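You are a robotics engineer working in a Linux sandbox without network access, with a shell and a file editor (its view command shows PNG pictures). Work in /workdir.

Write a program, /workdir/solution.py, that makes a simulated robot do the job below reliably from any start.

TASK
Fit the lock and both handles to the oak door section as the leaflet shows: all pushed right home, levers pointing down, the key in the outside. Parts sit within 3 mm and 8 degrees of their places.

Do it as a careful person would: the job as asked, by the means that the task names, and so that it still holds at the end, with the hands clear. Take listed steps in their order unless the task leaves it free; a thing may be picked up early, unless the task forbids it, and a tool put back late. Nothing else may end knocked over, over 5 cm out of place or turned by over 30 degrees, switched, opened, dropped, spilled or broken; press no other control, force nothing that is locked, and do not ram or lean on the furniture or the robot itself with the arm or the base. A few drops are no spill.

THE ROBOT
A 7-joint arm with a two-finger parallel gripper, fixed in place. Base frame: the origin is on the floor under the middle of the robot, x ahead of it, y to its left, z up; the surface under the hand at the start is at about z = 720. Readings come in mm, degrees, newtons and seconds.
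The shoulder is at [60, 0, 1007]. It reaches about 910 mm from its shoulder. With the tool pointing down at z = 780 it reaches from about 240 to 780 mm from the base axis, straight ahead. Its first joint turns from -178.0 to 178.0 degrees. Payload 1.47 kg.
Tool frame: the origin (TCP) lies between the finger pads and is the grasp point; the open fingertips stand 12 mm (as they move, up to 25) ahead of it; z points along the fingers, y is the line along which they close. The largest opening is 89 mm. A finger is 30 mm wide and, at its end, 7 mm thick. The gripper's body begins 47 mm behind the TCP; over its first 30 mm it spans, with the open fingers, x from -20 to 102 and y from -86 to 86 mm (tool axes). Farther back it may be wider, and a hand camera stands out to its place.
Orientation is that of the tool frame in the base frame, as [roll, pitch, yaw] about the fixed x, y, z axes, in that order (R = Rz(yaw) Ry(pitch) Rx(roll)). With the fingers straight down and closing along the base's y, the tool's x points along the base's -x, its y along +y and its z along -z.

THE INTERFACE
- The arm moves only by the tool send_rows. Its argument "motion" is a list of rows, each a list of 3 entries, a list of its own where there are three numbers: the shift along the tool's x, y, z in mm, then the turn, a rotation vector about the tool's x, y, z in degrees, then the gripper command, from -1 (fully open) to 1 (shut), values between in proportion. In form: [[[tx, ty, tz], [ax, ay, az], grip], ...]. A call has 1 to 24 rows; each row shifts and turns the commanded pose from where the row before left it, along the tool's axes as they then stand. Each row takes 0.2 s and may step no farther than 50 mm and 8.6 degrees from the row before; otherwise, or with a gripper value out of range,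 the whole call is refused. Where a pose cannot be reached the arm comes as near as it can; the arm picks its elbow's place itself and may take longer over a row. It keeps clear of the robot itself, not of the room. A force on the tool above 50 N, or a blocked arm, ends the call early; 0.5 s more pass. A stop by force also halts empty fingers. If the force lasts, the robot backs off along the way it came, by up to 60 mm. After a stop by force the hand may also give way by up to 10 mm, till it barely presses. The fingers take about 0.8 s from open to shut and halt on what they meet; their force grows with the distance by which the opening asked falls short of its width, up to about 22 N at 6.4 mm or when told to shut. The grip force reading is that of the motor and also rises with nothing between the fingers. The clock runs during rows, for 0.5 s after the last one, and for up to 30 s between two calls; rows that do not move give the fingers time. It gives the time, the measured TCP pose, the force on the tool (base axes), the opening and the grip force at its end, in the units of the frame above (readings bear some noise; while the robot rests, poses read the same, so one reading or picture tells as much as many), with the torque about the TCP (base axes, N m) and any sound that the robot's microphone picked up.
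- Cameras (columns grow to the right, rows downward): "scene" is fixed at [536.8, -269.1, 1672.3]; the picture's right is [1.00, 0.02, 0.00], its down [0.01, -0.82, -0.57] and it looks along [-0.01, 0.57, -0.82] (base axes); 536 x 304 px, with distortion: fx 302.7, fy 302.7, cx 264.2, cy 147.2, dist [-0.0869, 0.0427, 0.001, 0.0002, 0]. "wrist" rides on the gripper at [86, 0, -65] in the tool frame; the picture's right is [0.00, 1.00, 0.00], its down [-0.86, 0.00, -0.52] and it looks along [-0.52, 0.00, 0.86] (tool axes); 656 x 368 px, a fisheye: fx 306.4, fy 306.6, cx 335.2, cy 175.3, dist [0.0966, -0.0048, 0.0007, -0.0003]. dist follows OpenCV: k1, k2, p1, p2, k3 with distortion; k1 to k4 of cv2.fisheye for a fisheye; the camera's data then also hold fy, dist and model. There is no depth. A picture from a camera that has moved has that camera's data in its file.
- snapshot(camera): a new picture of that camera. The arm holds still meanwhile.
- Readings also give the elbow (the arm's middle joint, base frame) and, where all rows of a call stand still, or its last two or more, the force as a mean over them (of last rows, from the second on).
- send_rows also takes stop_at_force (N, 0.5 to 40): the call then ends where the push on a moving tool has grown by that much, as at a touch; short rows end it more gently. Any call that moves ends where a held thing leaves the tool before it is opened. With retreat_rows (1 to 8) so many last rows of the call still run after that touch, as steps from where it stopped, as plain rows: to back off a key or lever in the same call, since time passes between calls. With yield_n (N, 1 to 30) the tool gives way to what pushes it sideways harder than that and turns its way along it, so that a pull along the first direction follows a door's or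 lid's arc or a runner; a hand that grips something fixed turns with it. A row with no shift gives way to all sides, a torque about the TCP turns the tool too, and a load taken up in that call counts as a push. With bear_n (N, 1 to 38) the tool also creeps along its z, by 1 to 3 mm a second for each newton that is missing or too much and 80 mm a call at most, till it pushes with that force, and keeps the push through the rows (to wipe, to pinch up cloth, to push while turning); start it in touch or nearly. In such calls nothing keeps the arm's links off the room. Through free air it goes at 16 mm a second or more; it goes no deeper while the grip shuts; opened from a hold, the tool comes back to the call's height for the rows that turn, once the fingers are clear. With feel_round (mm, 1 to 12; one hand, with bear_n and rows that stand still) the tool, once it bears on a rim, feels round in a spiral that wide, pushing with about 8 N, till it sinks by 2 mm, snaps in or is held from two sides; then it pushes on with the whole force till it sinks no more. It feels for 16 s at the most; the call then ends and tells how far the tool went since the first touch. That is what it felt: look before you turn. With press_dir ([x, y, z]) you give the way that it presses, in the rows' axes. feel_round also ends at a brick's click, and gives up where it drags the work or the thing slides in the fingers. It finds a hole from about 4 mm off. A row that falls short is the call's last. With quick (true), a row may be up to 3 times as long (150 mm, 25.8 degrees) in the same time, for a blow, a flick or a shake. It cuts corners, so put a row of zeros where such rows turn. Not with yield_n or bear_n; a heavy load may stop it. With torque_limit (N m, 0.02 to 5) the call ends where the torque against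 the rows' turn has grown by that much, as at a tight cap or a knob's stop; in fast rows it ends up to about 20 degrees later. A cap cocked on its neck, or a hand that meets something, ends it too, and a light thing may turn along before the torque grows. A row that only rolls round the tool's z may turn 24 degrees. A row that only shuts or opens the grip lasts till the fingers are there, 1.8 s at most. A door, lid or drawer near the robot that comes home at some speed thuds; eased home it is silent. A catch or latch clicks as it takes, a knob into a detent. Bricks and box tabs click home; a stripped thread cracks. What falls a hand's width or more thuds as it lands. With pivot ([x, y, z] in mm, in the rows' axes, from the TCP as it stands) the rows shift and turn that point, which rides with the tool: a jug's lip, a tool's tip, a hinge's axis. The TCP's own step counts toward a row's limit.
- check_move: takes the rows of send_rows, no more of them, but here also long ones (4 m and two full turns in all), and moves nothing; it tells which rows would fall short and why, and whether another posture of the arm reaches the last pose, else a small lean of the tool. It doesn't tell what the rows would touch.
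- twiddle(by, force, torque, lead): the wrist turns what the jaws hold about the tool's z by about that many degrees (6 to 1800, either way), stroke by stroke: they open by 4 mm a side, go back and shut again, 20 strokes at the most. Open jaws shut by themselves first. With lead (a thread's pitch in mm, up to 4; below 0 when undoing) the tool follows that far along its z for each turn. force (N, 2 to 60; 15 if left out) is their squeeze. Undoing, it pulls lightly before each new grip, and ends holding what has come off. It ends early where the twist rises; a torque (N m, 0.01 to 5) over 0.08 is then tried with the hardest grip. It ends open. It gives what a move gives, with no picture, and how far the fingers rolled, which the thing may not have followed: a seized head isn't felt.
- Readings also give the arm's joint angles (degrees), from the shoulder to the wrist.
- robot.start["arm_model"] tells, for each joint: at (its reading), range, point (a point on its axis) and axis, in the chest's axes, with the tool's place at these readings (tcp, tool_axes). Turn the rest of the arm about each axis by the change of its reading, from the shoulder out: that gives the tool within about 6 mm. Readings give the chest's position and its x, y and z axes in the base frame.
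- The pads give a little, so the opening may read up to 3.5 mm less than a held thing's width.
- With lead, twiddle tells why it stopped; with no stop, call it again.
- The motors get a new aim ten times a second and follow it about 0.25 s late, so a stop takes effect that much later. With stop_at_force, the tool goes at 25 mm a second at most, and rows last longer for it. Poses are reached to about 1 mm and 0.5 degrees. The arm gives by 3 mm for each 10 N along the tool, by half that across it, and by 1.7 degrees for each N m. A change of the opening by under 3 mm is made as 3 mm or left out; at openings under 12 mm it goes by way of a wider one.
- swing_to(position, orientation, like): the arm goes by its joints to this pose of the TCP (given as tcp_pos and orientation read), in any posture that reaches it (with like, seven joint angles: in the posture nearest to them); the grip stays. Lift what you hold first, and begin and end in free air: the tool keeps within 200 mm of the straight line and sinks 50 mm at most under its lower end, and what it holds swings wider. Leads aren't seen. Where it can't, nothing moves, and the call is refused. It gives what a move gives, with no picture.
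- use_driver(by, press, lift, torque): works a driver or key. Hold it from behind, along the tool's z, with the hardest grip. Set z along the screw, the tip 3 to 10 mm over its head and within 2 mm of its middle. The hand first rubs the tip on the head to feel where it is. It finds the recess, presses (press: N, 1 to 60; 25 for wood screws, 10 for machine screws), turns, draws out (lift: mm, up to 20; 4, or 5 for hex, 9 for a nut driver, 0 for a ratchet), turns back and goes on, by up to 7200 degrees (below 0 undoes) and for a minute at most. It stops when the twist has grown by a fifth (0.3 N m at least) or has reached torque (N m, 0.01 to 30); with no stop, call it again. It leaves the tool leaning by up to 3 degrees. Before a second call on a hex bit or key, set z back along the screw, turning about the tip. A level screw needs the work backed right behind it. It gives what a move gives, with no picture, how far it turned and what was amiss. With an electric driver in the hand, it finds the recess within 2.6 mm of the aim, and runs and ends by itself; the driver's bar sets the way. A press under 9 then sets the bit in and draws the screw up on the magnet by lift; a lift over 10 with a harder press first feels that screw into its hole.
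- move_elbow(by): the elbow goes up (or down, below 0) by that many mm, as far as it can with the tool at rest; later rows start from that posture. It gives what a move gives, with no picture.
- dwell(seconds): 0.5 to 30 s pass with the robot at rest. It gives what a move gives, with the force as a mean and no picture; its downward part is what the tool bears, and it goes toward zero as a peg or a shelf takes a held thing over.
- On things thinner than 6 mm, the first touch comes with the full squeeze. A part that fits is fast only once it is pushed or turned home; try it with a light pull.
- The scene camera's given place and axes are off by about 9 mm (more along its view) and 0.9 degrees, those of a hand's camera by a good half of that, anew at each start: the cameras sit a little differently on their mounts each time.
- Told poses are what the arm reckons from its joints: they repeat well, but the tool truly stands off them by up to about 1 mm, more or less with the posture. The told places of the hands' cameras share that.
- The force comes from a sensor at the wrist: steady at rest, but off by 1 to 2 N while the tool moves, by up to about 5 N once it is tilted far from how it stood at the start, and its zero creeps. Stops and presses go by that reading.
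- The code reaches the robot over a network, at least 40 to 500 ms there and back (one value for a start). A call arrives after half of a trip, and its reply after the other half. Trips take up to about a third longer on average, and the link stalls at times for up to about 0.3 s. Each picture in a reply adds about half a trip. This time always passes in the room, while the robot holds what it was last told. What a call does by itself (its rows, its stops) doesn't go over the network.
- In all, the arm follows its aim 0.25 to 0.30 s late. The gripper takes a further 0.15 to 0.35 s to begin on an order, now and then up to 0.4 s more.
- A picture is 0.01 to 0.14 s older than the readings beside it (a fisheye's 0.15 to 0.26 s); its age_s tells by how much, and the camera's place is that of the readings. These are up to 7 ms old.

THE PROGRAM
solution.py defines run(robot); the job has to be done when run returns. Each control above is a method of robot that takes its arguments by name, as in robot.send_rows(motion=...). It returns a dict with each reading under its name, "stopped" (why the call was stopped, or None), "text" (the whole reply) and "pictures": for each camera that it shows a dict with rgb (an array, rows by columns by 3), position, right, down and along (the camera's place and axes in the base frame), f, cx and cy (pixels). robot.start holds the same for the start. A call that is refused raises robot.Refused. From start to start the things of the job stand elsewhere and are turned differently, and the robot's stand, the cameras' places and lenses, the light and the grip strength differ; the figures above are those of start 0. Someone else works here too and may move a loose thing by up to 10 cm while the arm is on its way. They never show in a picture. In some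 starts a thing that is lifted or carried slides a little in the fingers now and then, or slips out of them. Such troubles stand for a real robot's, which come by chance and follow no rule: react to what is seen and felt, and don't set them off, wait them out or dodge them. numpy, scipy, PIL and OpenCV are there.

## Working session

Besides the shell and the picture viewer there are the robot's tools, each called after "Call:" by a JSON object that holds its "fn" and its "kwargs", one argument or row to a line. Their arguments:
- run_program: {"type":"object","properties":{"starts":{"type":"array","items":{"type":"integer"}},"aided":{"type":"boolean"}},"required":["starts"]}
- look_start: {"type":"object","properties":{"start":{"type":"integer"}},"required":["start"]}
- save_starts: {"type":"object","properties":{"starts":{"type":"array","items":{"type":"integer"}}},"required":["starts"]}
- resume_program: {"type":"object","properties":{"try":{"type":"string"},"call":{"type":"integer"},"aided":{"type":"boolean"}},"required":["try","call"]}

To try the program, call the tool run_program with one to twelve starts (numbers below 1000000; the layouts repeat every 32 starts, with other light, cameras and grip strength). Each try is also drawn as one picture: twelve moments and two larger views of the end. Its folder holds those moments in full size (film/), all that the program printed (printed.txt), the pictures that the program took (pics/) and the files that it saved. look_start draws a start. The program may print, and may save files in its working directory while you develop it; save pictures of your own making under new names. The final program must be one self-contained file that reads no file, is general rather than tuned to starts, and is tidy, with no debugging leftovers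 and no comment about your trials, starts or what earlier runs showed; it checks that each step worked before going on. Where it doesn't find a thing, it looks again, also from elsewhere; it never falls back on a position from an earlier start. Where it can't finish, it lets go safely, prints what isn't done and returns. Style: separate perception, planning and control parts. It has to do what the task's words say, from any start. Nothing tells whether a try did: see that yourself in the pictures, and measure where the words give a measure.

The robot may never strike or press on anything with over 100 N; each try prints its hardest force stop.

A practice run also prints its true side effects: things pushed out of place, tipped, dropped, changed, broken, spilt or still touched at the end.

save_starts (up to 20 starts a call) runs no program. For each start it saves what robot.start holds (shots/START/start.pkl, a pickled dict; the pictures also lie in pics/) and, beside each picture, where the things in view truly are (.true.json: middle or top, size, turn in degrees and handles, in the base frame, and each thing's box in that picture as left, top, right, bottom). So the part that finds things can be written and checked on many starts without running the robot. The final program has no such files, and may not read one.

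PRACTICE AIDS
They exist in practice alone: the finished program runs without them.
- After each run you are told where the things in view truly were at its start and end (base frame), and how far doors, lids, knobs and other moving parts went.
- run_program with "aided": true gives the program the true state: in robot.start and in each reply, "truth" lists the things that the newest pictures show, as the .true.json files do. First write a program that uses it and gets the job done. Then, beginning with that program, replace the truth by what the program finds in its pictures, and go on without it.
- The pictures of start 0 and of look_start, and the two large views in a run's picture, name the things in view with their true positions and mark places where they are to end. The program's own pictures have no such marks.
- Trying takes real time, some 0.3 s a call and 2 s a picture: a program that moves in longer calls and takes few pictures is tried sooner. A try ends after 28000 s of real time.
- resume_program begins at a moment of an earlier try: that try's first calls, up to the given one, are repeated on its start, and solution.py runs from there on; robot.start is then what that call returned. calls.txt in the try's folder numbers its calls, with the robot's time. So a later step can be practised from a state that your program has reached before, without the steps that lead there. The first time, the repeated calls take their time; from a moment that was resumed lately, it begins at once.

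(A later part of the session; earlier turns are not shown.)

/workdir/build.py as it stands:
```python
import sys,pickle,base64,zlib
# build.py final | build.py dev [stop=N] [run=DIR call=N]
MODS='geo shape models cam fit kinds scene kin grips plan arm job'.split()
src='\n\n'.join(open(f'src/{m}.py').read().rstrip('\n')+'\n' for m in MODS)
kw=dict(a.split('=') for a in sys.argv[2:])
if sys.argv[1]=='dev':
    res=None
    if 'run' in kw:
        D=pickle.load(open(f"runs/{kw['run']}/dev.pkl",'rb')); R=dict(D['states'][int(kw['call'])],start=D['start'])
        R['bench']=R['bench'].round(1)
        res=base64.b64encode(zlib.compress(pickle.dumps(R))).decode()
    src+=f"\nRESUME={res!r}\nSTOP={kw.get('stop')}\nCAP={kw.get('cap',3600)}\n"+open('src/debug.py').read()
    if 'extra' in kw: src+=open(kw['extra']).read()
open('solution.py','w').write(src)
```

```bash
cd /workdir && cat src/job.py
```

```text
# =============================================================================
# Control: the job
# =============================================================================

TOUCH = 4.0                         # N
PUSHES = 10, 10, 16, 25             # N, for a part that stays out
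MOST_FEEDS = 9
MOST_MOVES = 90
MOST_SEARCHES = 4                   # of the whole bench, for one part
MOST_TRIES = 14                     # at moving one part


class Job:
    """Finds the parts, and fits them one by one."""

    def __init__(self, robot):
        self.arm, self.scene, self.load, self.searches = Arm(robot), Scene(), None, 0
        self.nudged, self.troubles = Counter(), (Setback, robot.Refused, ValueError)
        self.planner = Planner(Kinematics(robot.start), self.arm.mount, self.scene)

    # ---- going and looking ----

    def travel(self, goal):
        """Go to the goal by a free way; whether there is one."""
        load = self.load and (self.load.part.shape, self.load.held)
        obstacles = self.planner.obstacles(self.load and self.load.part)
        if self.planner.gap(self.arm.tool, self.arm.width, obstacles, 0, load) < 0:
            self.arm.slide(raised(self.arm.tool, 40 * Z), 4, TOUCH)
        legs = self.planner.route(self.arm.tool, self.arm.q, goal, self.arm.width, obstacles, load)
        for leg in legs or ():
            start = self.arm.tool
            if not self.arm.go(leg):
                self.arm.slide(in_steps(self.arm.tool, start, 25, 5)[0], 3, 2 * TOUCH)
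                self.arm.slide(raised(self.arm.tool, APPROACH * Z), 4, 2 * TOUCH)
                self.feel_load()
                raise Setback("the arm was stopped on its way")
        self.feel_load()
        return legs is not None

    def go_to(self, goal):
        if not self.travel(goal):
            raise Setback("there is no free way")

    def rise(self, height):
        """Take the tool up to this height over the bench, if it is lower and there is a way."""
        if (rise := self.scene.height + height - self.arm.tool[2, 3]) > 0:
            self.travel(raised(self.arm.tool, rise * Z))

    def look_from(self, poses):
        return [self.arm.picture() for T in poses if self.travel(T)]

    def survey(self):
        """Find the door, set the camera's place by it, and find all else."""
        pictures = []
        for views, spots in self.planner.door_searches():
            pictures += self.look_from(views)
            if self.scene.find_door(spots, pictures):
                break
        else:
            raise Setback("the door section is not to be seen")
        pictures += self.look_from(self.planner.bench_views(0))
        self.scene.calibrate(pictures)
        self.scene.find_missing(pictures, self.scene.door.centre, BENCH_RADIUS)
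        self.scene.calibrate(pictures + self.look_from(self.planner.door_views((-1, 1))))

    def search(self, pictures=()):
        """Look for what is missing: round the place where it was lost, or else over the whole bench, each time from other places."""
        lost = list(self.scene.lost)
        self.searches = 0 if lost else self.searches + 1
        centre, radius = (np.r_[lost[0].centre[:2], self.scene.height], 250) if lost else (self.scene.door.centre, BENCH_RADIUS)
        at_door = self.scene.door.distance(centre[None], 160) < 160
        pictures = [*pictures, *self.look_from(self.planner.wide_views(centre) if lost else self.planner.bench_views(self.searches))]
        close = self.look_from(self.planner.door_views((-1, 1))) if at_door else []
        self.rise(330)
        self.scene.review(pictures + close, centre, radius)
        if not lost:
            self.scene.map_bench(pictures)
        for item in lost if close else ():
            self.scene.find_hanging(item, close)
        self.scene.find_missing(pictures + close, centre, radius, tumbled=True)
        self.scene.lost = []
        if close and self.scene.inspect(close):
            self.make_good((-1, 1))

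    def examine(self, thing, count):
        """Look closely at this thing and its neighbours, and more widely for any that are gone."""
        pictures = self.look_from(self.planner.views_round(thing, count))
        self.scene.review(pictures, thing.centre, 130)
        if self.scene.lost:
            self.search(pictures)
            raise Setback("something is not where it was")
        return pictures

    # ---- holding ----

    def feel_load(self):
        """Tell by the opening whether the load is still between the pads as it was."""
        if self.load and not self.load.in_doubt and abs(self.arm.width - self.load.contact.width) > 3.5:
            self.arm.rest(5)
            self.load.in_doubt = True
        if self.load and self.arm.width < 1.2:
            part, self.load, part.T = self.load.part, None, self.arm.tool @ self.load.held
            part.home = self.planner.entered(part)
            self.scene.forget(part)
            self.arm.open_to(12)
            raise Setback(f"the {part.kind.name} slipped from the fingers")

    def watch_load(self):
        """Take a picture, and see in it how the load sits in the fingers."""
        self.feel_load()
        picture, part = self.arm.picture(), self.load.part
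        self.load.see(picture.in_tool_frame(self.scene.without(part)))
        part.T = picture.tool @ self.load.held
        return picture

    def trust_load(self, site):
        """A load whose pose is in doubt goes nowhere but onto the bench."""
        if self.load.in_doubt and site.base is not None:
            raise Setback(f"the {self.load.part.kind.name} has moved far in the fingers")

    def held_grip(self):
        return Grip(self.load.contact, inv(self.load.held), 0.0, self.load.exact)

    def pick(self, part, move):
        take, grip = move.take, move.grip
        self.arm.open_to(take.opening)
        self.go_to(raised(take.tool, APPROACH * take.away))
        try:
            for gap, step in ((20, 4), (0, 1.0)):
                if not self.scene.confirm(part, self.arm.picture()):
                    raise Setback(f"the {part.kind.name} is not where it was")
                goal = raised(part.T @ grip.tool, gap * take.away)
                if not self.arm.slide(goal, step, TOUCH) and gap_between(self.arm.tool, goal)[0] > 2.5:
                    raise Setback(f"the hand met something on its way to the {part.kind.name}")
            self.scene.confirm(part, self.arm.picture())
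            load = Load(part, grip, self.arm.tool)
            self.arm.open_to(0)
            if abs(self.arm.width - grip.width) > 2.5:
                raise Setback(f"the fingers did not close right on the {part.kind.name}")
            load.see(self.arm.picture().in_tool_frame(self.scene.without(part)))
            if not self.arm.slide(raised(self.arm.tool, take.lift), 4, 14) and self.arm.rest(5) > 1.2:
                raise Setback(f"the {part.kind.name} does not come up")
        except Setback:
            part.failed.append(grip)
            self.let_go(take)
            raise
        self.load = load
        self.watch_load()

    def let_go(self, stance):
        self.load = None
        self.arm.open_to(stance.opening)
        self.arm.slide(raised(self.arm.tool, 12 * stance.away), 3)
        self.arm.slide(raised(self.arm.tool, (APPROACH - 12) * stance.away), 12)

    def park(self):
        """Put the load away, and make good whatever it has pushed out of place."""
        self.watch_load()
        move = self.planner.parking(self.load.part, self.held_grip(), self.load.in_doubt)
        with contextlib.suppress(Setback):
            if move is not None:
                self.put(move)
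        if self.load:
            self.set_down()
        if self.scene.fitted():
            self.make_good((-1, 1))

    def set_down(self):
        """Lower the load onto a free spot of the bench, however it comes to lie."""
        part = self.load.part
        any(self.travel(T) for T in self.planner.over_free_spots(part, self.load.held, self.arm.width))
        height = apply(self.arm.tool @ self.load.held, part.shape.outline)[:, 2].min() - self.scene.height
        self.arm.slide(raised(self.arm.tool, -(height + 10) * Z), 1.5, TOUCH)
        part.T = self.arm.tool @ self.load.held
        self.let_go(Stance(self.arm.tool, Z, self.arm.width + 12, 0))

    def nudge(self, part):
        """Push or drag the part to where the fingers have room; if that doesn't help, it goes another way."""
        self.nudged[part.kind] += 1
        ways = self.planner.ways_out(part)
        pushes, drags = ([(*nudge, on_top) for nudge in itertools.islice(self.planner.nudges(part, ways, on_top), count)]
                         for on_top, count in ((False, 2), (True, 2 * (part.kind is not LOCK))))
        if not (nudges := pushes[:1] + drags[:1] + pushes[1:] + drags[1:]):
            raise Setback(f"there is no way to get at the {part.kind.name}")
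        start, shove, on_top = nudges[(self.nudged[part.kind] - 1) // 2 % len(nudges)]
        self.arm.open_to(0)
        self.go_to(raised(start, APPROACH * Z))
        if self.arm.slide(raised(start, 4 * on_top * Z), 3, TOUCH):
            if on_top:
                self.arm.press(raised(start, -14 * Z), 4)
            before = self.arm.tool
            self.arm.slide(raised(self.arm.goal, shove - 1.3 * on_top * Z), 2, 12)
            part.T = raised(part.T, (self.arm.tool - before)[:3, 3] * (1, 1, 0) - 6 * (not on_top) * unit(shove))
        self.arm.slide(raised(self.arm.tool, APPROACH * Z), 8)

    def make_room(self, part):
        """Move the part, or one that is in its way, into the open."""
        for thing in [part, *self.scene.neighbours(part, 25)] if len(part.failed) < 3 else ():
            if thing is not part and self.planner.clearing(thing):
                self.examine(thing, 3)
            if move := self.planner.clearing(thing):
                self.pick(thing, move)
                return self.park()
        part.failed.clear()
        if not self.scene.in_holder(part):
            self.nudge(part)

    # ---- putting in ----

    def sound(self, site):
        """Touch the door's top with the load's leading end, which tells its height better than a picture."""
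        load, touches = self.load, []
        for resting, point in self.planner.soundings(load.part.kind, site):
            if not touches:
                self.go_to(raised(resting, 16 * Z) @ inv(load.held))
                self.watch_load()
                self.trust_load(site)
            self.arm.slide(raised(resting, 3 * Z) @ inv(load.held), 2, TOUCH)
            touches.append((self.arm.touch_down(8, 0.6), point))
            self.arm.slide(raised(self.arm.tool, 8 * Z), 4)
        self.arm.slide(raised(self.arm.tool, -30 * site.way), 10)
        load.touches, load.in_doubt = touches, load.in_doubt or any(tool is None for tool, _ in touches)
        self.trust_load(site)

    def aim(self, site):
        """Look at the load and the site; where the load has to go, by the arm's own reckoning."""
        picture, load = self.watch_load(), self.load
        told = picture.tool
        target = told @ inv(self.scene.register(picture, site.base)) @ self.scene.target(load.part, site, picture)
        if load.touches and site.sideways:
            heights = [apply(inv(self.scene.door.T) @ tool @ load.held, point)[2] for tool, point in load.touches]
            roll = np.degrees((heights[0] - heights[-1]) / (2 * FITTINGS[load.part.kind].pegs or 1))
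            target = nudged(target, site.way, 0, np.mean(heights) - (target - site.T)[2, 3], roll)
            load.in_doubt |= abs(np.mean(heights)) > 5
        self.trust_load(site)
        return target

    def approach(self, site):
        """Bring the load right before its site; where it has to go."""
        for _ in range(4):
            self.trust_load(site)
            if site.sideways:
                self.sound(site)
            self.go_to(raised(site.T, -(site.depth + 24) * site.way) @ inv(self.load.held))
            self.lead(self.aim(site), site, site.depth + 5, 4)
            target = self.aim(site)
            if self.load.touches or not site.sideways:
                return target
            self.lead(target, site, site.depth + 24, 4, None)
        raise Setback(f"the {self.load.part.kind.name} doesn't stay put in the fingers")

    def short_of(self, target, site):
        return (target - self.arm.tool @ self.load.held)[:3, 3] @ site.way

    def lead(self, target, site, short, step, force=TOUCH):
        """Lead the load to this far short of the target; how far short it comes to be."""
        self.arm.slide(raised(target, -short * site.way) @ inv(self.load.held), step, force)
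        return self.short_of(target, site)

    def feed(self, target, site, short, end):
        """Lead the load on from this far short of the target, slowly at first; how far short it comes to be."""
        for goal, step in ((max(end, short - 12), 0.6), (end, 1.2)):
            if short > goal and (short := self.lead(target, site, goal, step)) > goal + 1:
                break
        return short

    def work_in(self, site, end, enough):
        """Lead the load in; how far short it comes to be. A lead-in moves it as it pushes; on a rim it feels round."""
        aim, short = self.approach(site), site.depth + 5
        offset, feels = np.zeros(3), itertools.cycle(GROPES if site.home is None else FEELS)
        feel = next(feels)
        for _ in range(MOST_FEEDS if site.depth else 1):
            target = nudged(raised(aim, offset), site.way, *feel)
            self.lead(target, site, short, 1.0, None)
            unloaded = self.arm.force
            short = self.feed(target, site, short, end)
            if enough <= short < 15 and FITTINGS[self.load.part.kind].pegs:
                self.arm.feel_in(site.way, 2, 10)
                return self.short_of(target, site)
            if short < enough:
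                break
            push = self.arm.force - unloaded
            sideways = push - (push @ site.way) * site.way
            led = np.linalg.norm(sideways) > 0.6 and (site.home is not None or short < site.depth - 5)
            if led and np.linalg.norm(offset + 0.6 * unit(sideways)) < 3:
                offset = offset + 0.6 * unit(sideways)
            else:
                feel = next(feels)
            short = self.lead(target, site, short + 2.5, 1.5, None)
            self.watch_load()
            if self.load.in_doubt:
                break
        return short

    def put(self, move):
        """Bring the load to its site, and let it go once it is borne there; whether that worked.

        The spindle slides more easily than the first lever goes on, so that lever is pressed home while it bears on it.
        """
        site, part = move.site, self.load.part
        end, enough = ((move.leave.short, FITTINGS[part.kind].most_short + 1.5) if site.home is not None else
                       (-1.5, max(3, site.depth / 5)) if site.base else (-6, 12))
        lever = part.kind is LEVER and site.home is not None
        first_lever = lever and self.scene.unfitted(LEVER) == 2
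        for _ in range(2):
            short = self.work_in(site, 15, 17) if first_lever else self.work_in(site, end, enough)
            if first_lever and short < 17 and self.arm.touch_down(6, 2) is not None or lever and short < enough:
                self.arm.press(raised(self.arm.tool, (short - end + 3) * (site.way + 0.04 * first_lever * Z)), 10)
                short = self.short_of(site.T, site)
            if short < enough and (not site.sideways or self.arm.touch_down(6, 1.5) is not None):
                self.feel_load()
                self.scene.place(part, site, max(short, 0))
                self.let_go(move.leave)
                return True
            self.arm.slide(raised(self.arm.tool, (self.short_of(site.T, site) - site.depth - 24) * site.way), 3)
        return False

    def push(self, part, way, force):
        """Push a part that is in the door towards its home, with the fingers."""
        opening, above, start, end = self.planner.pushing(part, way)
        self.arm.open_to(opening)
        self.go_to(above)
        picture = self.arm.picture()
        bias = picture.tool.copy() @ inv(self.scene.register(picture, self.scene.door))
        if self.arm.slide(bias @ start, 4, TOUCH):
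            self.arm.press(bias @ end, force)
            part.T = self.scene.home_of(part)
            self.arm.slide(bias @ raised(end, -10 * way), 5)
        self.arm.slide(raised(self.arm.tool, APPROACH * Z), 15)

    def make_good(self, sides):
        """Look at the door from these sides, and push home whatever stands out; whether all is home."""
        pushes = Counter()
        while proud := self.scene.inspect(self.look_from(self.planner.door_views(sides))):
            carriers = [part for part in proud if part.kind.through]        # other parts ride on these
            if any(pushes[part] == len(PUSHES) for part in proud):
                return False
            for part in carriers or proud:
                self.push(part, self.scene.way_home(part), PUSHES[pushes[part]])
                pushes[part] += 1
            sides = (-1, 1)
        return True

    def advance(self, part):
        """Move the part once: into the door, or to where it can be taken better."""
        if not self.scene.reconsider(part, self.examine(part, 3)):
            raise Setback(f"what was taken for a {part.kind.name} is another part")
        move = self.planner.next_move(part) if len(part.failed) < 3 else None
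        if move is None:
            self.make_room(part)
            raise Setback(f"the fingers had no room at the {part.kind.name}")
        if move.site.base in self.scene.of(*BOARDS):
            pictures = self.examine(Thing(part.shape, move.site.T), 2)
            if self.scene.find_in_holder(move.site.base, part.kind, pictures, SURE + 0.03):
                raise Setback(f"there is a {part.kind.name} in the holder already")
        self.pick(part, move)
        move = self.planner.carry_on(part, self.held_grip(), move)
        if move is None:
            return self.park()
        if not self.put(move):
            raise Setback(f"the {part.kind.name} does not go in")
        if part.home is not None:
            self.push(part, move.site.way, 10)
            self.make_good(self.scene.sides_of(move.site.way) if part.kind.anchor is None else (-1, 1))

    def next_step(self):
        """The kinds of part that the first unfinished step still needs."""
        return next(filter(None, ([kind for kind in kinds if self.scene.unfitted(kind)] for kinds in STEPS)), [])

    def assemble(self):
        """Work through the steps, going back to one that has come undone; whether all is home in the end."""
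        tries, failed_checks = Counter(), 0
        for _ in range(MOST_MOVES):
            kinds = self.next_step()
            loose = [part for part in self.scene.of(*kinds) if part.home is None and tries[part.kind] < MOST_TRIES * len(part.kind.homes)]
            part = min(loose, key=lambda part: (part.setbacks, not self.scene.at_door(part), kinds.index(part.kind), -part.support), default=None)
            searches = MOST_SEARCHES if any(map(self.scene.lacks, kinds)) and not part else 2 * bool(kinds)
            try:
                if self.load:
                    self.park()
                elif self.scene.lost or self.scene.missing() and self.searches < searches:
                    self.search()
                elif part:
                    tries[part.kind] += 1
                    self.advance(part)
                elif kinds or failed_checks >= 3:
                    break
                elif self.make_good((-1, 1)) and not self.next_step():
                    return True
                else:
                    raise Setback("not all parts are home")
            except self.troubles as trouble:
                print(f"Trying again: {trouble}.")
                failed_checks += not kinds
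                if part:
                    part.setbacks += 1
        return False

    def withdraw(self):
        """Leave nothing in the hand, and the hand clear."""
        with contextlib.suppress(*self.troubles):
            if self.load:
                self.set_down()
            self.rise(330)

    def run(self):
        done = False
        try:
            self.survey()
            done = self.assemble()
        except self.troubles as trouble:
            print(f"Giving up: {trouble}.")
        finally:
            self.withdraw()
            undone = [kind.name for kinds in STEPS for kind in kinds for _ in range(self.scene.unfitted(kind))]
            print("All parts are fitted and home." if done else
                  f"Not fitted: {', '.join(undone)}." if undone else "Not all parts could be pushed right home.")


def run(robot):
    Job(robot).run()
```

```bash
cd /workdir && sed -n 1,330p src/plan.py
```

```text
# =============================================================================
# Planning: free paths, views, and how to move a part
# =============================================================================

ARM_RADIUS = 58.0
APPROACH = 60.0                     # length of the straight way to and from a grip
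LEAST_GAP = 0.9
LONGEST_SWING = 50.0                # degrees, of any joint but the last
REGRIP_COST = 3.0
OVERHANG = 6.0                      # of a part's leading end, when it is to touch the door's top


def raised(T, offset):
    """The pose moved by this offset in the base frame."""
    return shift(offset) @ T


def steepness(poses):
    """The angles between the tool's z and straight down."""
    return np.degrees(np.arccos(np.clip(-poses[..., 2, 2], -1, 1)))


def in_steps(A, B, length, angle):
    """Poses from A, left out, to B in even steps that are no larger than these."""
    count = max(1, int(np.ceil(np.max(np.divide(gap_between(A, B), (length, angle))))))
    return [blend(A, B, k / count) for k in range(1, count + 1)]


def runs_to_ends(poses):
    """For each pose of a path, how far it is along the path from the start and from the end."""
    run = np.cumsum([0] + [np.dot(gap_between(A, B), (1, 1.5)) for A, B in zip(poses, poses[1:])])
    return run, run[-1] - run


def refined(poses, least):
    """The path in steps that shrink to this length towards its ends."""
    room = np.minimum(*runs_to_ends(poses))
    steps = least + 0.3 * np.minimum(room[:-1], room[1:])
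    return poses[:1] + [T for A, B, step in zip(poses, poses[1:], steps) for T in in_steps(A, B, step, step / 1.5)]


def nudged(T, way, sideways, upwards, roll):
    """The pose moved across the way, and rolled about it."""
    about = frame(T[:3, 3], Z if abs(way[2]) < 0.7 else T[:3, 1], way)
    return about @ twist((upwards, sideways, 0, 0, 0, roll)) @ inv(about) @ T


class Leg:
    """A piece of a way: tool poses to follow and, if the arm may swing there instead, the posture at its end."""

    def __init__(self, poses, posture=None):
        self.poses, self.posture = poses, posture


class Site:
    """A place for a part on a base, if any, reached straight along way; it meets something from depth short of it on."""

    def __init__(self, local, base=None, way=-Z, depth=0.0, cost=0.0, home=None):
        self.local, self.base, self.way, self.depth, self.cost, self.home = local, base, way, depth, cost, home

    @property
    def T(self):
        return self.local if self.base is None else self.base.T @ self.local

    @property
    def sideways(self):
        return abs(self.way[2]) < 0.7


class Stance:
    """The tool's pose where it takes or leaves a part, and the way by which the open hand comes or goes.

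    A part that is taken comes free by the shift lift; one that is left is still short of its site by short.
    """

    def __init__(self, tool, away, opening, cost):
        self.tool, self.away, self.opening, self.cost, self.lift, self.short = tool, away, opening, cost, None, 0.0


class Move:
    """A part taken with a grip and left at a site, or just anywhere if that is None."""

    def __init__(self, grip, take, site, leave, cost):
        self.grip, self.take, self.site, self.leave, self.cost = grip, take, site, leave, cost


class Planner:
    """Finds ways for the arm among the things of the scene."""

    def __init__(self, kinematics, mount, scene):
        self.kinematics, self.mount, self.scene = kinematics, mount, scene
        column = Shape().prism(arc((0, 0), 80, count=13)[:-1], -270, 80).prism(arc((0, 0), 175, count=13)[:-1], -400, -264)
        self.body = Thing(column, shift(kinematics.shoulder))

    def obstacles(self, *left_out):
        """All things but these, and the room where a part that was lost up at the door may have stayed."""
        ghosts = [item for item in self.scene.lost if self.scene.at_door(item) and item.centre[2] > self.scene.height + 100]
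        return [*self.scene.without(*left_out), *self.scene.walls, *ghosts]

    def postures(self, poses, near=None):
        """Postures for the poses, and whether the arm takes them with ease."""
        q, reached = self.kinematics.inverse(np.array(poses), near)
        return q, reached & (q[:, 1] > -32) & (np.abs(q[:, 2]) < 60) & (q[:, 5] > 12) & (np.abs(q[:, 6]) < 170)

    def gap(self, tool, opening, obstacles, limit, load=None):
        """The least gap, up to limit, from the obstacles and the bench to the hand and its load."""
        hand = Thing(hand_shape(round(opening)), tool)
        for thing in [hand] if load is None else [hand, Thing(load[0], tool @ load[1])]:
            limit = min(limit, apply(thing.T, thing.shape.outline)[:, 2].min() - self.scene.height)
            for obstacle in (*obstacles, self.body):
                limit = thing.clearance(obstacle, limit) if limit > -1 else limit
        return limit

    def arm_gap(self, q, obstacles, limit):
        """The least gap, up to limit, from the obstacles and the bench to the forearm in these postures."""
        joints = self.kinematics.forward(q)[1].swapaxes(0, 1)
        axis = np.r_[np.linspace(joints[3], joints[5], 9), np.linspace(joints[5], joints[6], 3)].reshape(-1, 3)
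        gaps = [obstacle.distance(axis, ARM_RADIUS + limit + 1) for obstacle in obstacles]
        return min(limit, min([axis[:, 2].min() - self.scene.height, *gaps]) - ARM_RADIUS)

    def arm_is_free(self, poses, obstacles):
        q, reached = self.postures(poses)
        return reached.all() and self.arm_gap(q, obstacles, 0) >= 0

    # ---- paths ----

    def route(self, start, posture, goal, opening, obstacles, load=None):
        """Legs that lead freely from start, in this posture, to the goal; None if there are none."""
        def room(poses):
            q, reached = self.kinematics.inverse(np.array(poses))
            return [self.arm_gap(q[k], obstacles, self.gap(T, opening, obstacles, 30, load)) if reached[k] else -9 for k, T in enumerate(poses)]

        end, reached = self.postures([goal])
        ways = itertools.tee(self.ways_up(start, goal, room)) if reached[0] else ()
        for caution, (rise, descent) in ((caution, pair) for caution, pairs in zip((1, 0.25), ways) for pair in pairs):
            tops, descent = np.array([rise[-1], descent[-1]]), descent[::-1]
            (first, last), reached = self.kinematics.inverse(tops, np.r_[[posture], end], tuck=(0, 0.3))
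            if (reached[0] or gap_between(start, tops[0])[0] < 1) and (self.postures(tops[1:])[1][0] if caution == 1 else reached[1]):
                sweep = np.linspace(first, last, int(np.abs(last - first).max() / 4) + 2)
                poses = [*rise, *self.kinematics.forward(sweep)[0][1:-1], *descent]
                if self.is_free(poses, sweep, opening, obstacles, load, caution):
                    if load is None and len(sweep) > 5:
                        return self.legs(rise, sweep, descent, 10 * caution ** 0.5)
                    return [Leg(refined(poses, 10 * caution ** 0.5)[1:])]
        return None

    def legs(self, rise, sweep, descent, step):
        """A way up, across and down as legs; the sweep is cut into swings so short that they hardly bulge."""
        across = [*self.kinematics.forward(sweep)[0][:-1], descent[0]]
        pieces = np.array_split(np.arange(1, len(sweep)), int(np.abs(sweep[-1] - sweep[0])[:6].max() / LONGEST_SWING) + 1)
        up, down = ([Leg(refined(poses, step)[1:])] if gap_between(poses[0], poses[-1])[0] > 1 else [] for poses in (rise, descent))
        return [*up, *(Leg([across[k] for k in piece], sweep[piece[-1]]) for piece in pieces), *down]

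    def ways_up(self, start, goal, room):
        """Yield pairs of ways up from the start and the goal: straight, nearer to the robot, and to where there is most room.

        They lean evenly over their whole rise, or, the last ones, step aside early.
        """
        def inward(T, pull):
            outward = (T[:3, 3] - self.kinematics.shoulder) * (1, 1, 0)
            return -np.clip(np.linalg.norm(outward) - 420, 0, pull) * unit(outward)

        def roomiest(T, early):
            shares = np.array([0.05, 0.1, 0.2, 0.35, 0.5, 0.7])
            return max((0 * Z, *(70 * level(angle) for angle in range(0, 360, 45))), key=lambda lean: min(
                room([raised(T, min(1, (10 if early else 1) * share) * lean + 200 * share * Z) for share in shares]) - 25 * shares))

        def way_up(T, lean, early, height):
            rise = max(0, height - T[2, 3])
            corners = [T, *[raised(T, lean + min(20, rise) * Z)][:early], raised(T, lean + rise * Z)]
            return [T, *(P for A, B in zip(corners, corners[1:]) for P in in_steps(A, B, 25, 6))]

        for pull, early in ((0, False), (70, False), (160, False), (None, False), (None, True)):
            leans = [roomiest(T, early) if pull is None else inward(T, pull) for T in (start, goal)]
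            for height in self.scene.height + np.array([0, 130, 200, 270, 340, 420])[int(gap_between(start, goal)[0] > 100):]:
                yield [way_up(T, lean, early, height) for T, lean in zip((start, goal), leans)]

    def is_free(self, poses, sweep, opening, obstacles, load, caution):
        """Whether a path keeps clear of everything, the more so the farther it is from its ends."""
        q, reached = self.kinematics.inverse(np.array(poses))
        reached[0] = True
        if self.arm_gap(np.r_[q[reached], sweep], obstacles, 4) < self.arm_gap(np.r_[q[[0, -1]], sweep[:1]], obstacles, 6) - 2:
            return False
        poses = refined(poses, 4)
        needs = np.clip(0.15 * caution * np.minimum(*runs_to_ends(poses)) - 1, -0.5, 20 * caution ** 0.5)
        order = np.argsort(np.arange(len(poses)) * 0.618 % 1)
        return all(self.gap(poses[k], opening, obstacles, needs[k], load) >= needs[k] for k in order)

    # ---- views ----

    def viewpoint(self, target, side, slant, distance):
        """The tool's pose from which the camera sees the target just clear of the fingers.

        The camera stands towards the heading side from the target, slant degrees off the vertical.
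        """
        sight = self.mount.T[:3, :3] @ apply(turn(X, 8), Z)
        T = frame((0, 0, 0), level(side), -Z) @ turn(Y, np.degrees(np.arctan2(-sight[0], sight[2])) - slant)
        return raised(T, target - apply(T, self.mount.T[:3, 3] + distance * sight))

    def views(self, target, options, least_gap=25):
        """Of the options (side, slant, distance), in their order, the tool poses that are reached and free."""
        poses, obstacles = [self.viewpoint(target, *option) for option in options], self.obstacles()
        for T, q, reached in zip(poses, *self.postures(poses)):
            if reached and self.arm_gap(q, obstacles, self.gap(T, FULL_OPENING, obstacles, least_gap)) >= least_gap:
                yield T

    def one_view_each(self, wishes):
        """For each (target, side, slant, distance) the view asked for, or one much like it."""
        changes = sorted(itertools.product((0, -20, 20), (0, -9, 9, -18, 18)), key=lambda change: np.abs(change) @ (1, 2.1))
        for target, side, slant, distance in wishes:
            yield from itertools.islice(self.views(target, [(side + a, slant + b, distance + 1.5 * abs(b)) for a, b in changes]), 1)

    def door_searches(self):
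        """Rounds of views from high over the bench, each with the spots at which the door may stand."""
        base = self.kinematics.shoulder * (1, 1, 0) + BENCH_HEIGHT * Z
        spots = spots_round(base, 700)
        for sides in ((55, 25, -5), (-35, 10, 40, 80), (110, -65)):
            yield self.one_view_each((base + 500 * level(side), side, 2, 500) for side in sides), spots[cdist(spots, [base])[:, 0] > 300]

    def bench_views(self, round_number):
        """Three rows of views along the bench, the last one of what stands behind the door; they differ from round to round."""
        ahead, stagger = heading(self.scene.foot[:3, 0]), (0, 50, -50)[round_number % 3]
        rows = [(-70, y, 0, 14, 405) for y in (-340, -120, 120, 340)] + [(150, y, 0, -14, 405) for y in (340, 120, -120, -340)]
        rows += [(300, y, 120, -28, 400) for y in (-220, 150) if round_number == 0]
        return self.one_view_each((apply(self.scene.foot, (x - abs(stagger), y + stagger, z)), ahead - stagger / 2, slant, distance)
                                  for x, y, z, slant, distance in rows)

    def door_views(self, sides):
        """Two close views of each of these sides of the door."""
        ahead = heading(self.scene.door.T[:3, 0])
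        return self.one_view_each((apply(self.scene.door.T, (x, 30 * side, -50)), ahead + side * swing, slant, distance)
                                  for side in sides for x, swing, slant, distance in ((-10, 115, 32, 235), (10, 62, 50, 215)))

    def wide_views(self, centre):
        ahead = heading(centre - self.kinematics.shoulder)
        return self.one_view_each((centre, ahead + swing, slant, 390) for swing, slant in ((-70, 18), (0, -10), (70, 18)))

    def views_round(self, item, count):
        """Tool poses for close looks at the item from different sides."""
        options = itertools.product(range(0, 360, 30), (-25, -5, 15, 35), (200, 270))
        points, others = apply(item.T, item.shape.points), self.scene.without(item)
        poses = list(self.views(item.centre, list(options), 35))
        eyes = np.array([apply(T, self.mount.T[:3, 3]) for T in poses]).reshape(-1, 3)
        shown = np.array([1 - np.any([other.hides(eye, points) for other in others], 0).mean() for eye in eyes])
        worth, chosen = 3 * shown - np.linalg.norm(eyes - item.centre, axis=1) / 200 - steepness(np.reshape(poses, (-1, 4, 4))) / 100, []
        for _ in range(min(count, len(poses))):
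            spread = cdist(unit(eyes - item.centre), unit(eyes[chosen] - item.centre)).min(1, initial=0.9)
            chosen.append(np.argmax(worth + 2 * spread))
        return sorted((poses[k] for k in chosen), key=lambda T: wrap(heading(T[:, 0]) - heading(item.centre)))

    # ---- moving parts ----

    def stance(self, tool, part, width, openings, obstacles):
        """The best way for the open hand to or from a part that it holds with the tool at this pose."""
        def room(T, opening, limit):
            return Thing(hand_shape(round(opening)), T).clearance(part, self.gap(T, opening, obstacles, limit)) if limit > LEAST_GAP else 0

        tight, best = self.gap(tool, width, obstacles, 4), None
        aways = [(-tool[:3, 2], 0), (Z, 0.05), *((tool[:3, :3] @ unit(lean - 4.5 * Z), 0.6) for lean in (X, -X, Y, -Y))]
        for opening in np.minimum(openings, FULL_OPENING):
            near = room(tool, opening, tight)
            for away, cost in aways if near > LEAST_GAP else ():
                poses, gap = [raised(tool, length * away) for length in (0, 8, 20, 38, APPROACH)], near
                cost += (openings[0] - opening) / 30
                if best is None or cost + (4 - gap) / 2.5 < best.cost - 0.04:
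                    for T in poses[1:]:
                        gap = room(T, opening, gap)
                    cost += (4 - gap) / 2.5
                    if gap > LEAST_GAP and (best is None or cost < best.cost) and self.arm_is_free(poses[::4], obstacles):
                        best = Stance(tool, away, opening, cost)
        return best

    def lifts(self, part, obstacles):
        """The shifts by which the part comes free: straight up, and aslant."""
        def room(way):
            return min(Thing(part.shape, raised(part.T, way)).clearance(other, 0) for other in obstacles)

        least, up = room(0 * Z) - 1.5, self.scene.lift_needed(part) * Z
        ways = [up] + [up + lean * level(angle + turn_by) for lean in (15, 60) for turn_by in (0, 45) for angle in range(0, 360, 90)]
        free = (way for way in ways if all(room(share * way) >= least for share in (0.1, 0.25, 0.5, 1)))
        return list(itertools.islice(free, 5)) or [up]

    def taking(self, part, grip, lifts, obstacles):
        tool = part.T @ grip.tool
        stance = self.stance(tool, part, grip.width, grip.width + np.array([16, 9, 5]), obstacles)
        for lift in lifts if stance else ():
            way_up = [raised(tool, share * lift) for share in (0.3, 0.6, 1)]
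            if all(self.gap(T, grip.width, obstacles, 1) >= 1 for T in way_up) and self.arm_is_free(way_up[-1:], obstacles):
                stance.lift = lift
                return stance
        return None

    def leaving(self, kind, grip, site, obstacles):
        most_short = FITTINGS[kind].most_short if site.home is not None else 0
        for short in np.arange(max(0, most_short - 24), most_short + 0.1, 1.0):
            T = raised(site.T, -short * site.way)
            if short == most_short or self.gap(T @ grip.tool, grip.width, obstacles, 1.5) >= 1.5:
                break
        stance = self.stance(T @ grip.tool, Thing(kind.shape, T), grip.width, (grip.width + 9,), obstacles)
        way_in = [raised(site.T @ grip.tool, -length * site.way) for length in np.linspace(short + 4, site.depth + 20, 4)]
        if stance is None or any(self.gap(T, grip.width, obstacles, 1) < 1 for T in way_in) or not self.arm_is_free(way_in[-1:], obstacles):
            return None
        if site.sideways and any(self.gap(T @ grip.tool, grip.width, [self.scene.door], 1.5) < 1.5 for T, _ in self.soundings(kind, site)):
            return None
        stance.short, stance.cost = short, stance.cost + short / max(most_short, 1)
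        return stance

    def strain(self, tools, widths):
        """The cost of these tool poses, by their steepness and a low wrist; endless where the hand would dip into the bench."""
        up, corners = tools[:, 2, :3], np.concatenate([solid.corners for solid in hand_shape(0).solids[6:]])
        tips = up[:, 2] * fingertip(widths) - np.abs(up[:, 0]) * PAD_HALF - np.abs(up[:, 1]) * (widths / 2 + 7.5)
        clear = tools[:, 2, 3] + np.minimum(tips, (up @ corners.T).min(1)) > self.scene.height + LEAST_GAP
        wrist = tools[:, 2, 3] - WRIST_LENGTH * up[:, 2] - self.scene.height
        return np.where(clear & (steepness(tools) < 100), (steepness(tools) / 45) ** 2 + (130 - wrist).clip(0) / 20, np.inf)

    def grips(self, part):
        """The part's grips, but for those much like the ones that have just failed."""
        return [grip for grip in FITTINGS[part.kind].grips
                if all(np.trace(grip.tool.T[:3, :3] @ failed.tool[:3, :3]) < 2.85 for failed in part.failed[-2:])]

    def grip_costs(self, part, grips):
        tools, widths = np.array([grip.tool for grip in grips]), np.array([grip.width for grip in grips])
        return np.array([grip.cost for grip in grips]) + (0 if part is None else self.strain(part.T @ tools, widths))

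    def pairs(self, part, sites, grips, take):
        """Yield (least cost, site, grip) for all that the arm reaches, the cheapest first; the part is None if it is held."""
        costs = self.grip_costs(part, grips)
        grips, costs = list(itertools.compress(grips, np.isfinite(costs))), costs[np.isfinite(costs)]
        tools, widths = np.reshape([grip.tool for grip in grips], (-1, 4, 4)), np.array([grip.width for grip in grips])
        ends = np.array([site.T @ tools for site in sites])
```

```bash
cd /workdir && sed -n 331,530p src/plan.py; cat src/arm.py
```

```text
        costs = np.array([costs + site.cost + self.strain(poses, widths) for site, poses in zip(sites, ends)])
        costs[np.einsum("sgij,j,si->sg", ends[..., :3, :3], self.mount.T[:3, 3], [site.way for site in sites]) > 20] = np.inf
        order = np.transpose(np.unravel_index(np.argsort(costs, None)[:np.isfinite(costs).sum()], costs.shape))
        possible, known = np.ones(len(grips), bool), np.full(len(grips), part is None)
        while len(order := order[possible[order[:, 1]]]):
            new = np.unique(order[:100, 1][~known[order[:100, 1]]])
            if len(new):
                possible[new], known[new] = self.postures(part.T @ tools[new])[1], True
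                continue
            batch, order = order[:100], order[100:]
            for s, k in batch[self.postures(ends[batch[:, 0], batch[:, 1]])[1]]:
                possible[k] = part is None or take(grips[k]) is not None
                yield costs[s, k], sites[s], grips[k] if possible[k] else None

    def best_move(self, part, sites, grips, obstacles, held, rivals, onward=lambda site: 0):
        """The cheapest of the first few ways to bring the part to one of the sites; onward tells the cost from a site on."""
        lifts = [] if held else self.lifts(part, obstacles)
        take = lru_cache(None)(lambda grip: None if held else self.taking(part, grip, lifts, obstacles))
        moves, rests, pairs = [], {}, self.pairs(None if held else part, sites, grips, take) if sites and grips else ()
        for cost, site, grip in itertools.islice(pairs, 2500 if rivals == 1 else 12000):
            if len(moves) >= rivals or len(rests) > 24:
                break
            if grip and np.isfinite(rests.get(site, 0)):
                leave = self.leaving(part.kind, grip, site, obstacles)
                if leave and site not in rests:
                    rests[site] = onward(site)
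                if leave and np.isfinite(rests[site]):
                    moves.append(Move(grip, take(grip), site, leave, cost + leave.cost + rests[site] + (0 if held else take(grip).cost)))
        return min(moves, key=lambda move: move.cost, default=None)

    def homes(self, kind):
        """The sites in the door that still lack a part of this kind."""
        door, taken = self.scene.door, [item.home for item in self.scene.of(kind)]
        return [Site(home @ twin, door, sign * (door.T @ home)[:3, :3] @ kind.entry, FITTINGS[kind].depth, home=k)
                for k, home in enumerate(self.scene.homes(kind)) if k not in taken
                for twin in kind.twins for sign in (1, -1)[:1 + kind.through]]

    def entered(self, part):
        """The home that the part has begun to go into, or None."""
        return next((site.home for site in self.homes(part.kind) if np.all(np.less(gap_between(site.T, part.T), (site.depth, 6)))), None)

    def vacant(self, part, sites):
        others = [other for other in self.scene.without(part) if other.kind in PARTS + LEAFLETS and other.home is None]
        return [site for site in sites if all(Thing(part.shape, site.T).clearance(other, 6) >= 6 for other in others)]

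    def bench_sites(self, part, attitudes):
        """Sites at free spots of the bench; the later spots and attitudes count for less."""
        return self.vacant(part, [Site(shift(spot) @ T, cost=0.1 * n + 0.3 * (k // 2))
                                  for n, spot in enumerate(self.scene.free_spots(part, 3))
                                  for k, attitude in enumerate(attitudes) for T in resting(part.shape, [attitude], 30)])

    def stations(self, part):
        """Sites where the part can be set down to be taken anew, this time as it has to be held."""
        kind, sites = part.kind, []
        if kind is ROSE:
            return self.bench_sites(part, [turn(Y, facets * FACET) @ twin for facets in (0, -1, 1, -2, 2) for twin in kind.twins])
        if kind not in (LOCK, LEVER):
            return self.open_sites(part)
        for board in self.scene.of(*BOARDS):
            sites += [Site(T, board, depth=58 if kind is LEVER else 28) for T in board.kind.holders.get(kind, ())]
        if kind is LOCK and not self.scene.fitted():
            sites += [Site(shift(0, 0, 6.5) @ turn(Z, a) @ turn(X, b) @ shift(0, 0, 35), self.scene.door, cost=1.0)
                      for a in (0, 180) for b in (-90, 90)]
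        return self.vacant(part, sites)

    def open_sites(self, part):
        """Sites where the part would lie much as it does now, but with room all round. A plate is laid flat, lest it roll off."""
        steady = part.kind.attitudes[:1] if part.kind is PLATE else part.kind.attitudes
        attitudes = {tuple(T[2].round(2) + 0): T for T in (attitude @ twin for attitude in steady for twin in part.kind.twins)}
        return self.bench_sites(part, sorted(attitudes.values(), key=lambda T: -T[2, :3] @ part.T[2, :3])[:2])

    def next_move(self, part, grip=None, stops=2, at=None):
        """The part's next move on its way into the door, with so many stops at most; None if there is none.

        grip is the one in which it is held by now; at is a pose for a rough plan from there.
        """
        held, start, obstacles = grip is not None, part if at is None else Item(part.kind, at), self.obstacles(part)
        grips, rough = [grip] if held else self.grips(start), at is not None
        move = self.best_move(start, self.vacant(part, self.homes(part.kind)), [grip for grip in grips if grip.exact], obstacles, held, 1 if rough else 30)
        for later, sites in enumerate((self.stations, self.open_sites)[:stops]):
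            def onward(site):
                rest = self.next_move(part, None, later, site.T)
                return np.inf if rest is None else rest.cost + REGRIP_COST

            if move is None or move.cost > (2 * later + 1) * (REGRIP_COST + 2):
                detour = self.best_move(start, sites(part), grips, obstacles, held, 1 if rough else (8, 2)[later], onward)
                move = min(filter(None, (move, detour)), key=lambda move: move.cost, default=None)
        return move

    def carry_on(self, part, grip, move):
        """The move as planned, with the grip as it has turned out; failing that, a new one."""
        obstacles = self.obstacles(part)
        return self.best_move(part, [move.site], [grip], obstacles, True, 1) or self.next_move(part, grip)

    def clearing(self, part, way=0 * Z):
        """A move that merely takes the part, once shifted this way, with any grip that serves; None if there is none."""
        grips, obstacles, part = self.grips(part), self.obstacles(part), Item(part.kind, raised(part.T, way))
        costs, lifts = self.grip_costs(part, grips), self.lifts(part, obstacles)
        order = np.argsort(costs)[:np.isfinite(costs).sum()]
        for k in order[self.postures([part.T @ grips[k].tool for k in order])[1]] if len(order) else ():
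            if take := self.taking(part, grips[k], lifts, obstacles):
                return Move(grips[k], take, None, None, costs[k])
        return None

    def parking(self, part, grip, in_doubt):
        """A move that leaves the held part where it stands or lies securely, or None."""
        sites = self.open_sites(part) + ([] if in_doubt else self.stations(part))
        return self.best_move(part, sites, [grip], self.obstacles(part), True, 8)

    def ways_out(self, part):
        """Level shifts by which the part can slide to where it has more room; first those after which it can be taken."""
        obstacles, outline, middle = self.obstacles(part), apply(part.T, part.shape.outline[::3]), part.centre
        walls = np.concatenate([apply(other.T, other.shape.outline) for other in obstacles])
        walls = walls[walls[:, 2] > outline[:, 2].min() + 3]
        least = min(part.clearance(other, 0) for other in obstacles) - 1

        def worth(way):
            gaps = cdist((outline + way)[:, :2], walls[:, :2]) - 0.15 * (walls[:, 2] - middle[2]).clip(0)
            room = min(gaps.min(), 30) + min(self.scene.inland(middle + way) - 80, 0)
            return room - 0.1 * np.linalg.norm(way) - 0.3 * max(0, abs(np.linalg.norm((middle + way)[:2]) - 530) - 170)

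        ways = sorted((length * level(angle) for length in (25, 45, 80, 120) for angle in range(0, 360, 20)), key=worth, reverse=True)
        farthest = max(720, np.linalg.norm(middle[:2]))
        free = (way for way in ways if np.linalg.norm((middle + way)[:2]) < farthest
                and all(Thing(part.shape, raised(part.T, share * way + Z)).clearance(other, 0) >= least
                        for share in (0.1, 0.25, 0.5, 0.75, 1) for other in obstacles))
        return sorted(itertools.islice(free, 20), key=lambda way: self.clearing(part, way) is None)

    def nudges(self, part, ways, on_top):
        """Yield (tool pose, shift) for pushing the part one of these ways with the shut fingers, or for dragging it by its top."""
        obstacles, spheres = self.obstacles(part), part.shape.spheres
        middle = apply(part.T, spheres[np.argmax(spheres[:, 3]), :3]) * (1, 1, 0)
        outline, headings = apply(part.T, part.shape.outline), []
        leans = [-Z, *(lean * level(heading(middle) + angle) - Z for lean in (0.3, 0.7) for angle in range(0, 360, 45))]
        for way in ways:
            ahead, aside = unit(way), np.cross(Z, unit(way))
            if any(ahead @ earlier > 0.8 for earlier in headings):
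                continue
            lane = outline[np.abs((outline - middle) @ aside) < PAD_HALF]
            rear, low, top = ((lane - middle) @ ahead).min(), lane[:, 2].min(), lane[:, 2].max()
            tips = ([middle + offset + top * Z for offset in (0 * Z, 7 * ahead, 7 * aside, -7 * aside)] if on_top else
                    [middle + (rear - back) * ahead + height * Z for height in np.linspace(low + 2, top - 4, 3) for back in (10, 18)])
            starts = [frame(tip - fingertip(0) * unit(lean), x, lean) for tip in tips for lean in leans for x in (aside, -aside, ahead, -ahead)]
            starts, shove = [raised(T, (PAD_HALF * abs(T[2, 0]) + 7.5 * abs(T[2, 1])) * Z) for T in starts], way + 8 * (not on_top) * ahead
            for T in itertools.compress(starts, self.postures(starts)[1] & self.postures([raised(T, shove) for T in starts])[1]):
                poses = [raised(T, offset) for offset in (0 * Z, shove / 2, shove, 25 * Z, APPROACH * Z, shove + APPROACH * Z)]
                if (all(self.gap(P, 0, obstacles, 1) >= 1 for P in poses) and self.arm_is_free(poses[::2], obstacles)
                        and (on_top or all(Thing(hand_shape(0), P).clearance(part, 1) >= 1 for P in (T, poses[3])))):
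                    headings.append(ahead)
                    yield T, shove
                    break

    def over_free_spots(self, part, held, opening):
        """Poses of the tool that hold the part a little over free spots of the bench, first those from which it has the least to fall."""
        def lowest(T):
            return apply(T @ held, part.shape.outline)[:, 2].min()

        leans = [turn(X, 180) @ turn(Y, angle) for angle in (0, -20, 20, -40, 40, -60, 60)]
        leans = [T for T in leans if apply(T, hand_shape(round(opening + 12)).outline)[:, 2].min() > lowest(T) + 3] or leans[:1]
        leans.sort(key=lambda T: apply(T @ held, part.shape.centre)[2] - lowest(T) + steepness(T) / 6)
        for lean, spot, swing in itertools.product(leans, self.scene.free_spots(part, 3), (0, 60, -60, 120, -120)):
            T = turn(Z, heading(spot) + swing) @ lean
            T = raised(T, spot - np.r_[apply(T @ held, part.shape.centre)[:2], lowest(T)])
            if self.arm_is_free([T], self.obstacles(part)):
                yield raised(T, APPROACH * Z)

    def soundings(self, kind, site):
        """Poses of the part with its leading end, or each peg in turn, on the door's top; with each, the point that touches."""
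        fitting, door = FITTINGS[kind], self.scene.door.T
        up, across = door[:3, 2], np.cross(site.way, door[:3, 2])
        for side in (-1, 1) if fitting.pegs else (0,):
            foot = side * fitting.pegs * across - OVERHANG / 2 * site.way
            point = apply(inv(site.T), site.T[:3, 3] + fitting.front * site.way - fitting.sole * up + foot)
            T = nudged(site.T, site.way, 0, 0, 8 * side)
            yield raised(T, door[:3, 3] + (OVERHANG - 22) * site.way + foot - apply(T, point)), point

    def pushing(self, part, way):
        """The opening, and the tool's poses over, before and at the end of a push that brings the part home.

        A lever hangs on the spindle so that it would take that along; a push that rises lifts it free.
        """
        fitting, home, slack = FITTINGS[part.kind], self.scene.home_of(part), self.scene.slack(part)
        back = apply(home, fitting.back * (1, np.sign(way @ home[:3, 1]) if part.kind.through else 1, 1))
        tip, run = fingertip(fitting.straddle), max((home - part.T)[:3, 3] @ way, 0) + (4 if part.kind is LEVER else 8)
        if part.kind is LOCK:
            end = frame(back + tip * Z, home[:3, 0] + home[:3, 1], -Z)
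        else:
            end = frame(back - PAD_HALF * way + (tip - 5) * Z, -way, -Z)
        rise = 0.15 if self.scene.unfitted(LEVER) else min(1.5, 20 / run)
        course = way + (part.kind is LEVER and not slack) * rise * Z
        start, beyond = raised(end, -run * course), 0 if slack or part.kind.through or part.kind is KEY else 3
        return fitting.straddle, raised(start, 45 * Z), start, raised(end, (beyond - slack) * course)
# =============================================================================
# Control: the arm, the hand and the hand camera
# =============================================================================

MOST_ROWS = 24


class Setback(Exception):
    """A step went wrong in a way that calls for a new look and a new plan."""


def told_pose(reply):
    return pose(Rotation.from_euler("xyz", reply["orientation"], degrees=True).as_matrix(), reply["tcp_pos"])


class Arm:
    """Moves the tool and keeps track of it: tool is where it is, goal where the motors were last told to take it."""

    def __init__(self, robot):
        self.robot, self.opening = robot, FULL_OPENING
        self.note(robot.start)
        view = robot.start["pictures"]["wrist"]
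        self.mount = Mount(inv(self.tool) @ frame(view["position"], view["right"], view["along"]))

    def note(self, reply, goal=None, trust=0.0):
        """Take in the readings. A goal that was followed is kept, but drawn towards the measured pose by trust."""
        self.tool, self.q = told_pose(reply), np.array(reply["joint angles"], float)
        self.width, self.force = max(0.0, reply["width"]), np.array(reply["wrist_force"], float)
        give = np.array([2.5, 1.0]) + np.array([0.8, 0.2]) * max(0, np.linalg.norm(self.force) - 2)
        followed = goal is not None and not reply["stopped"] and np.all(gap_between(goal, self.tool) < give)
        self.goal = blend(goal, self.tool, trust) if followed else self.tool

    def send(self, poses, **options):
        """One call through these poses; whether it ran to its end.

        The robot takes shifts in tenths of a mm, and its joints stick in short steps.
        """
        rows, goal = [], self.goal
        for T in poses:
            step = untwist(inv(goal) @ T)
            rows.append([step[:3].round(1).tolist(), step[3:].round(2).tolist(), 1 - 2 * self.opening / FULL_OPENING])
            goal = goal @ twist(rows[-1][0] + rows[-1][1])
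        reply = self.robot.send_rows(motion=rows, **options)
        self.note(reply, None if "bear_n" in options else goal, 0.35 * (max(np.linalg.norm(row[0]) for row in rows) > 2))
        return not reply["stopped"]

    def follow(self, poses, **options):
        """Lead the tool through the poses and let it come to rest; whether it got there."""
        poses = [T for A, B in zip([self.goal, *poses], [*poses, poses[-1]]) for T in in_steps(A, B, 44, 7.5)]
        while poses:
            poses[:1] = in_steps(self.goal, poses[0], 48, 8.3)
            batch, poses = poses[:MOST_ROWS], poses[MOST_ROWS:]
            if not self.send(batch, **options) or gap_between(self.tool, batch[-1])[0] > 20:
                return False
        return True

    def go(self, leg):
        """Go along a leg: by the joints if it gives a posture and that isn't refused; whether the tool got there."""
        if leg.posture is not None:
            goal = leg.poses[-1]
            angles = Rotation.from_matrix(goal[:3, :3]).as_euler("xyz", degrees=True)
            with contextlib.suppress(self.robot.Refused):
                self.note(self.robot.swing_to(position=goal[:3, 3].tolist(), orientation=angles.tolist(), like=leg.posture.tolist()))
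                return gap_between(self.tool, goal)[0] < 20
        return self.follow(leg.poses)

    def slide(self, goal, step, force=None):
        """Go straight to the goal in steps of this length, or until the push grows by force."""
        return self.follow(in_steps(self.goal, goal, step, 3), **({"stop_at_force": force} if force else {}))

    def press(self, goal, force):
        """Push straight on to the goal, making up for how the arm gives, or until the push has grown by force; then ease off."""
        way, unloaded, aim = unit((goal - self.goal)[:3, 3]), self.force, goal
        for _ in range(5):
            left = force - max(0, (unloaded - self.force) @ way)
            if left < 1 or not self.slide(aim, 1.0, left) or (goal - self.tool)[:3, 3] @ way < 0.5:
                break
            aim = raised(self.goal, ((goal - self.tool)[:3, 3] @ way) * way)
        self.slide(self.tool, 2)

    def touch_down(self, reach, force):
        """Sink by small steps until the tool is pushed up with this force; its pose then, or None."""
        start, unloaded = self.goal, self.force[2]
        for depth in np.arange(0.5, reach, 0.5):
            self.send([raised(start, -depth * Z)])
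            if self.force[2] - unloaded > force:
                return self.tool
        return None

    def feel_in(self, way, width, force):
        """Bear on a rim along the way, feel round for the hole, and push on into it."""
        self.send([self.goal] * 2, bear_n=force, feel_round=width, press_dir=(way @ self.tool[:3, :3]).tolist())

    def rest(self, rows):
        """Hold still for so many rows; the opening then."""
        self.send([self.goal] * rows)
        return self.width

    def open_to(self, opening):
        if abs(opening - self.opening) > 0.5:
            self.opening = min(opening, FULL_OPENING)
            self.send([self.goal])
            self.send([self.goal])

    def picture(self):
        return Picture(self.robot.snapshot(camera="wrist")["pictures"]["wrist"], self.tool, self.width, self.mount)
```

```bash
cd /workdir && python3 build.py dev cap=4200 && cp -r src bak/src_049
```

```text
(no output)
```

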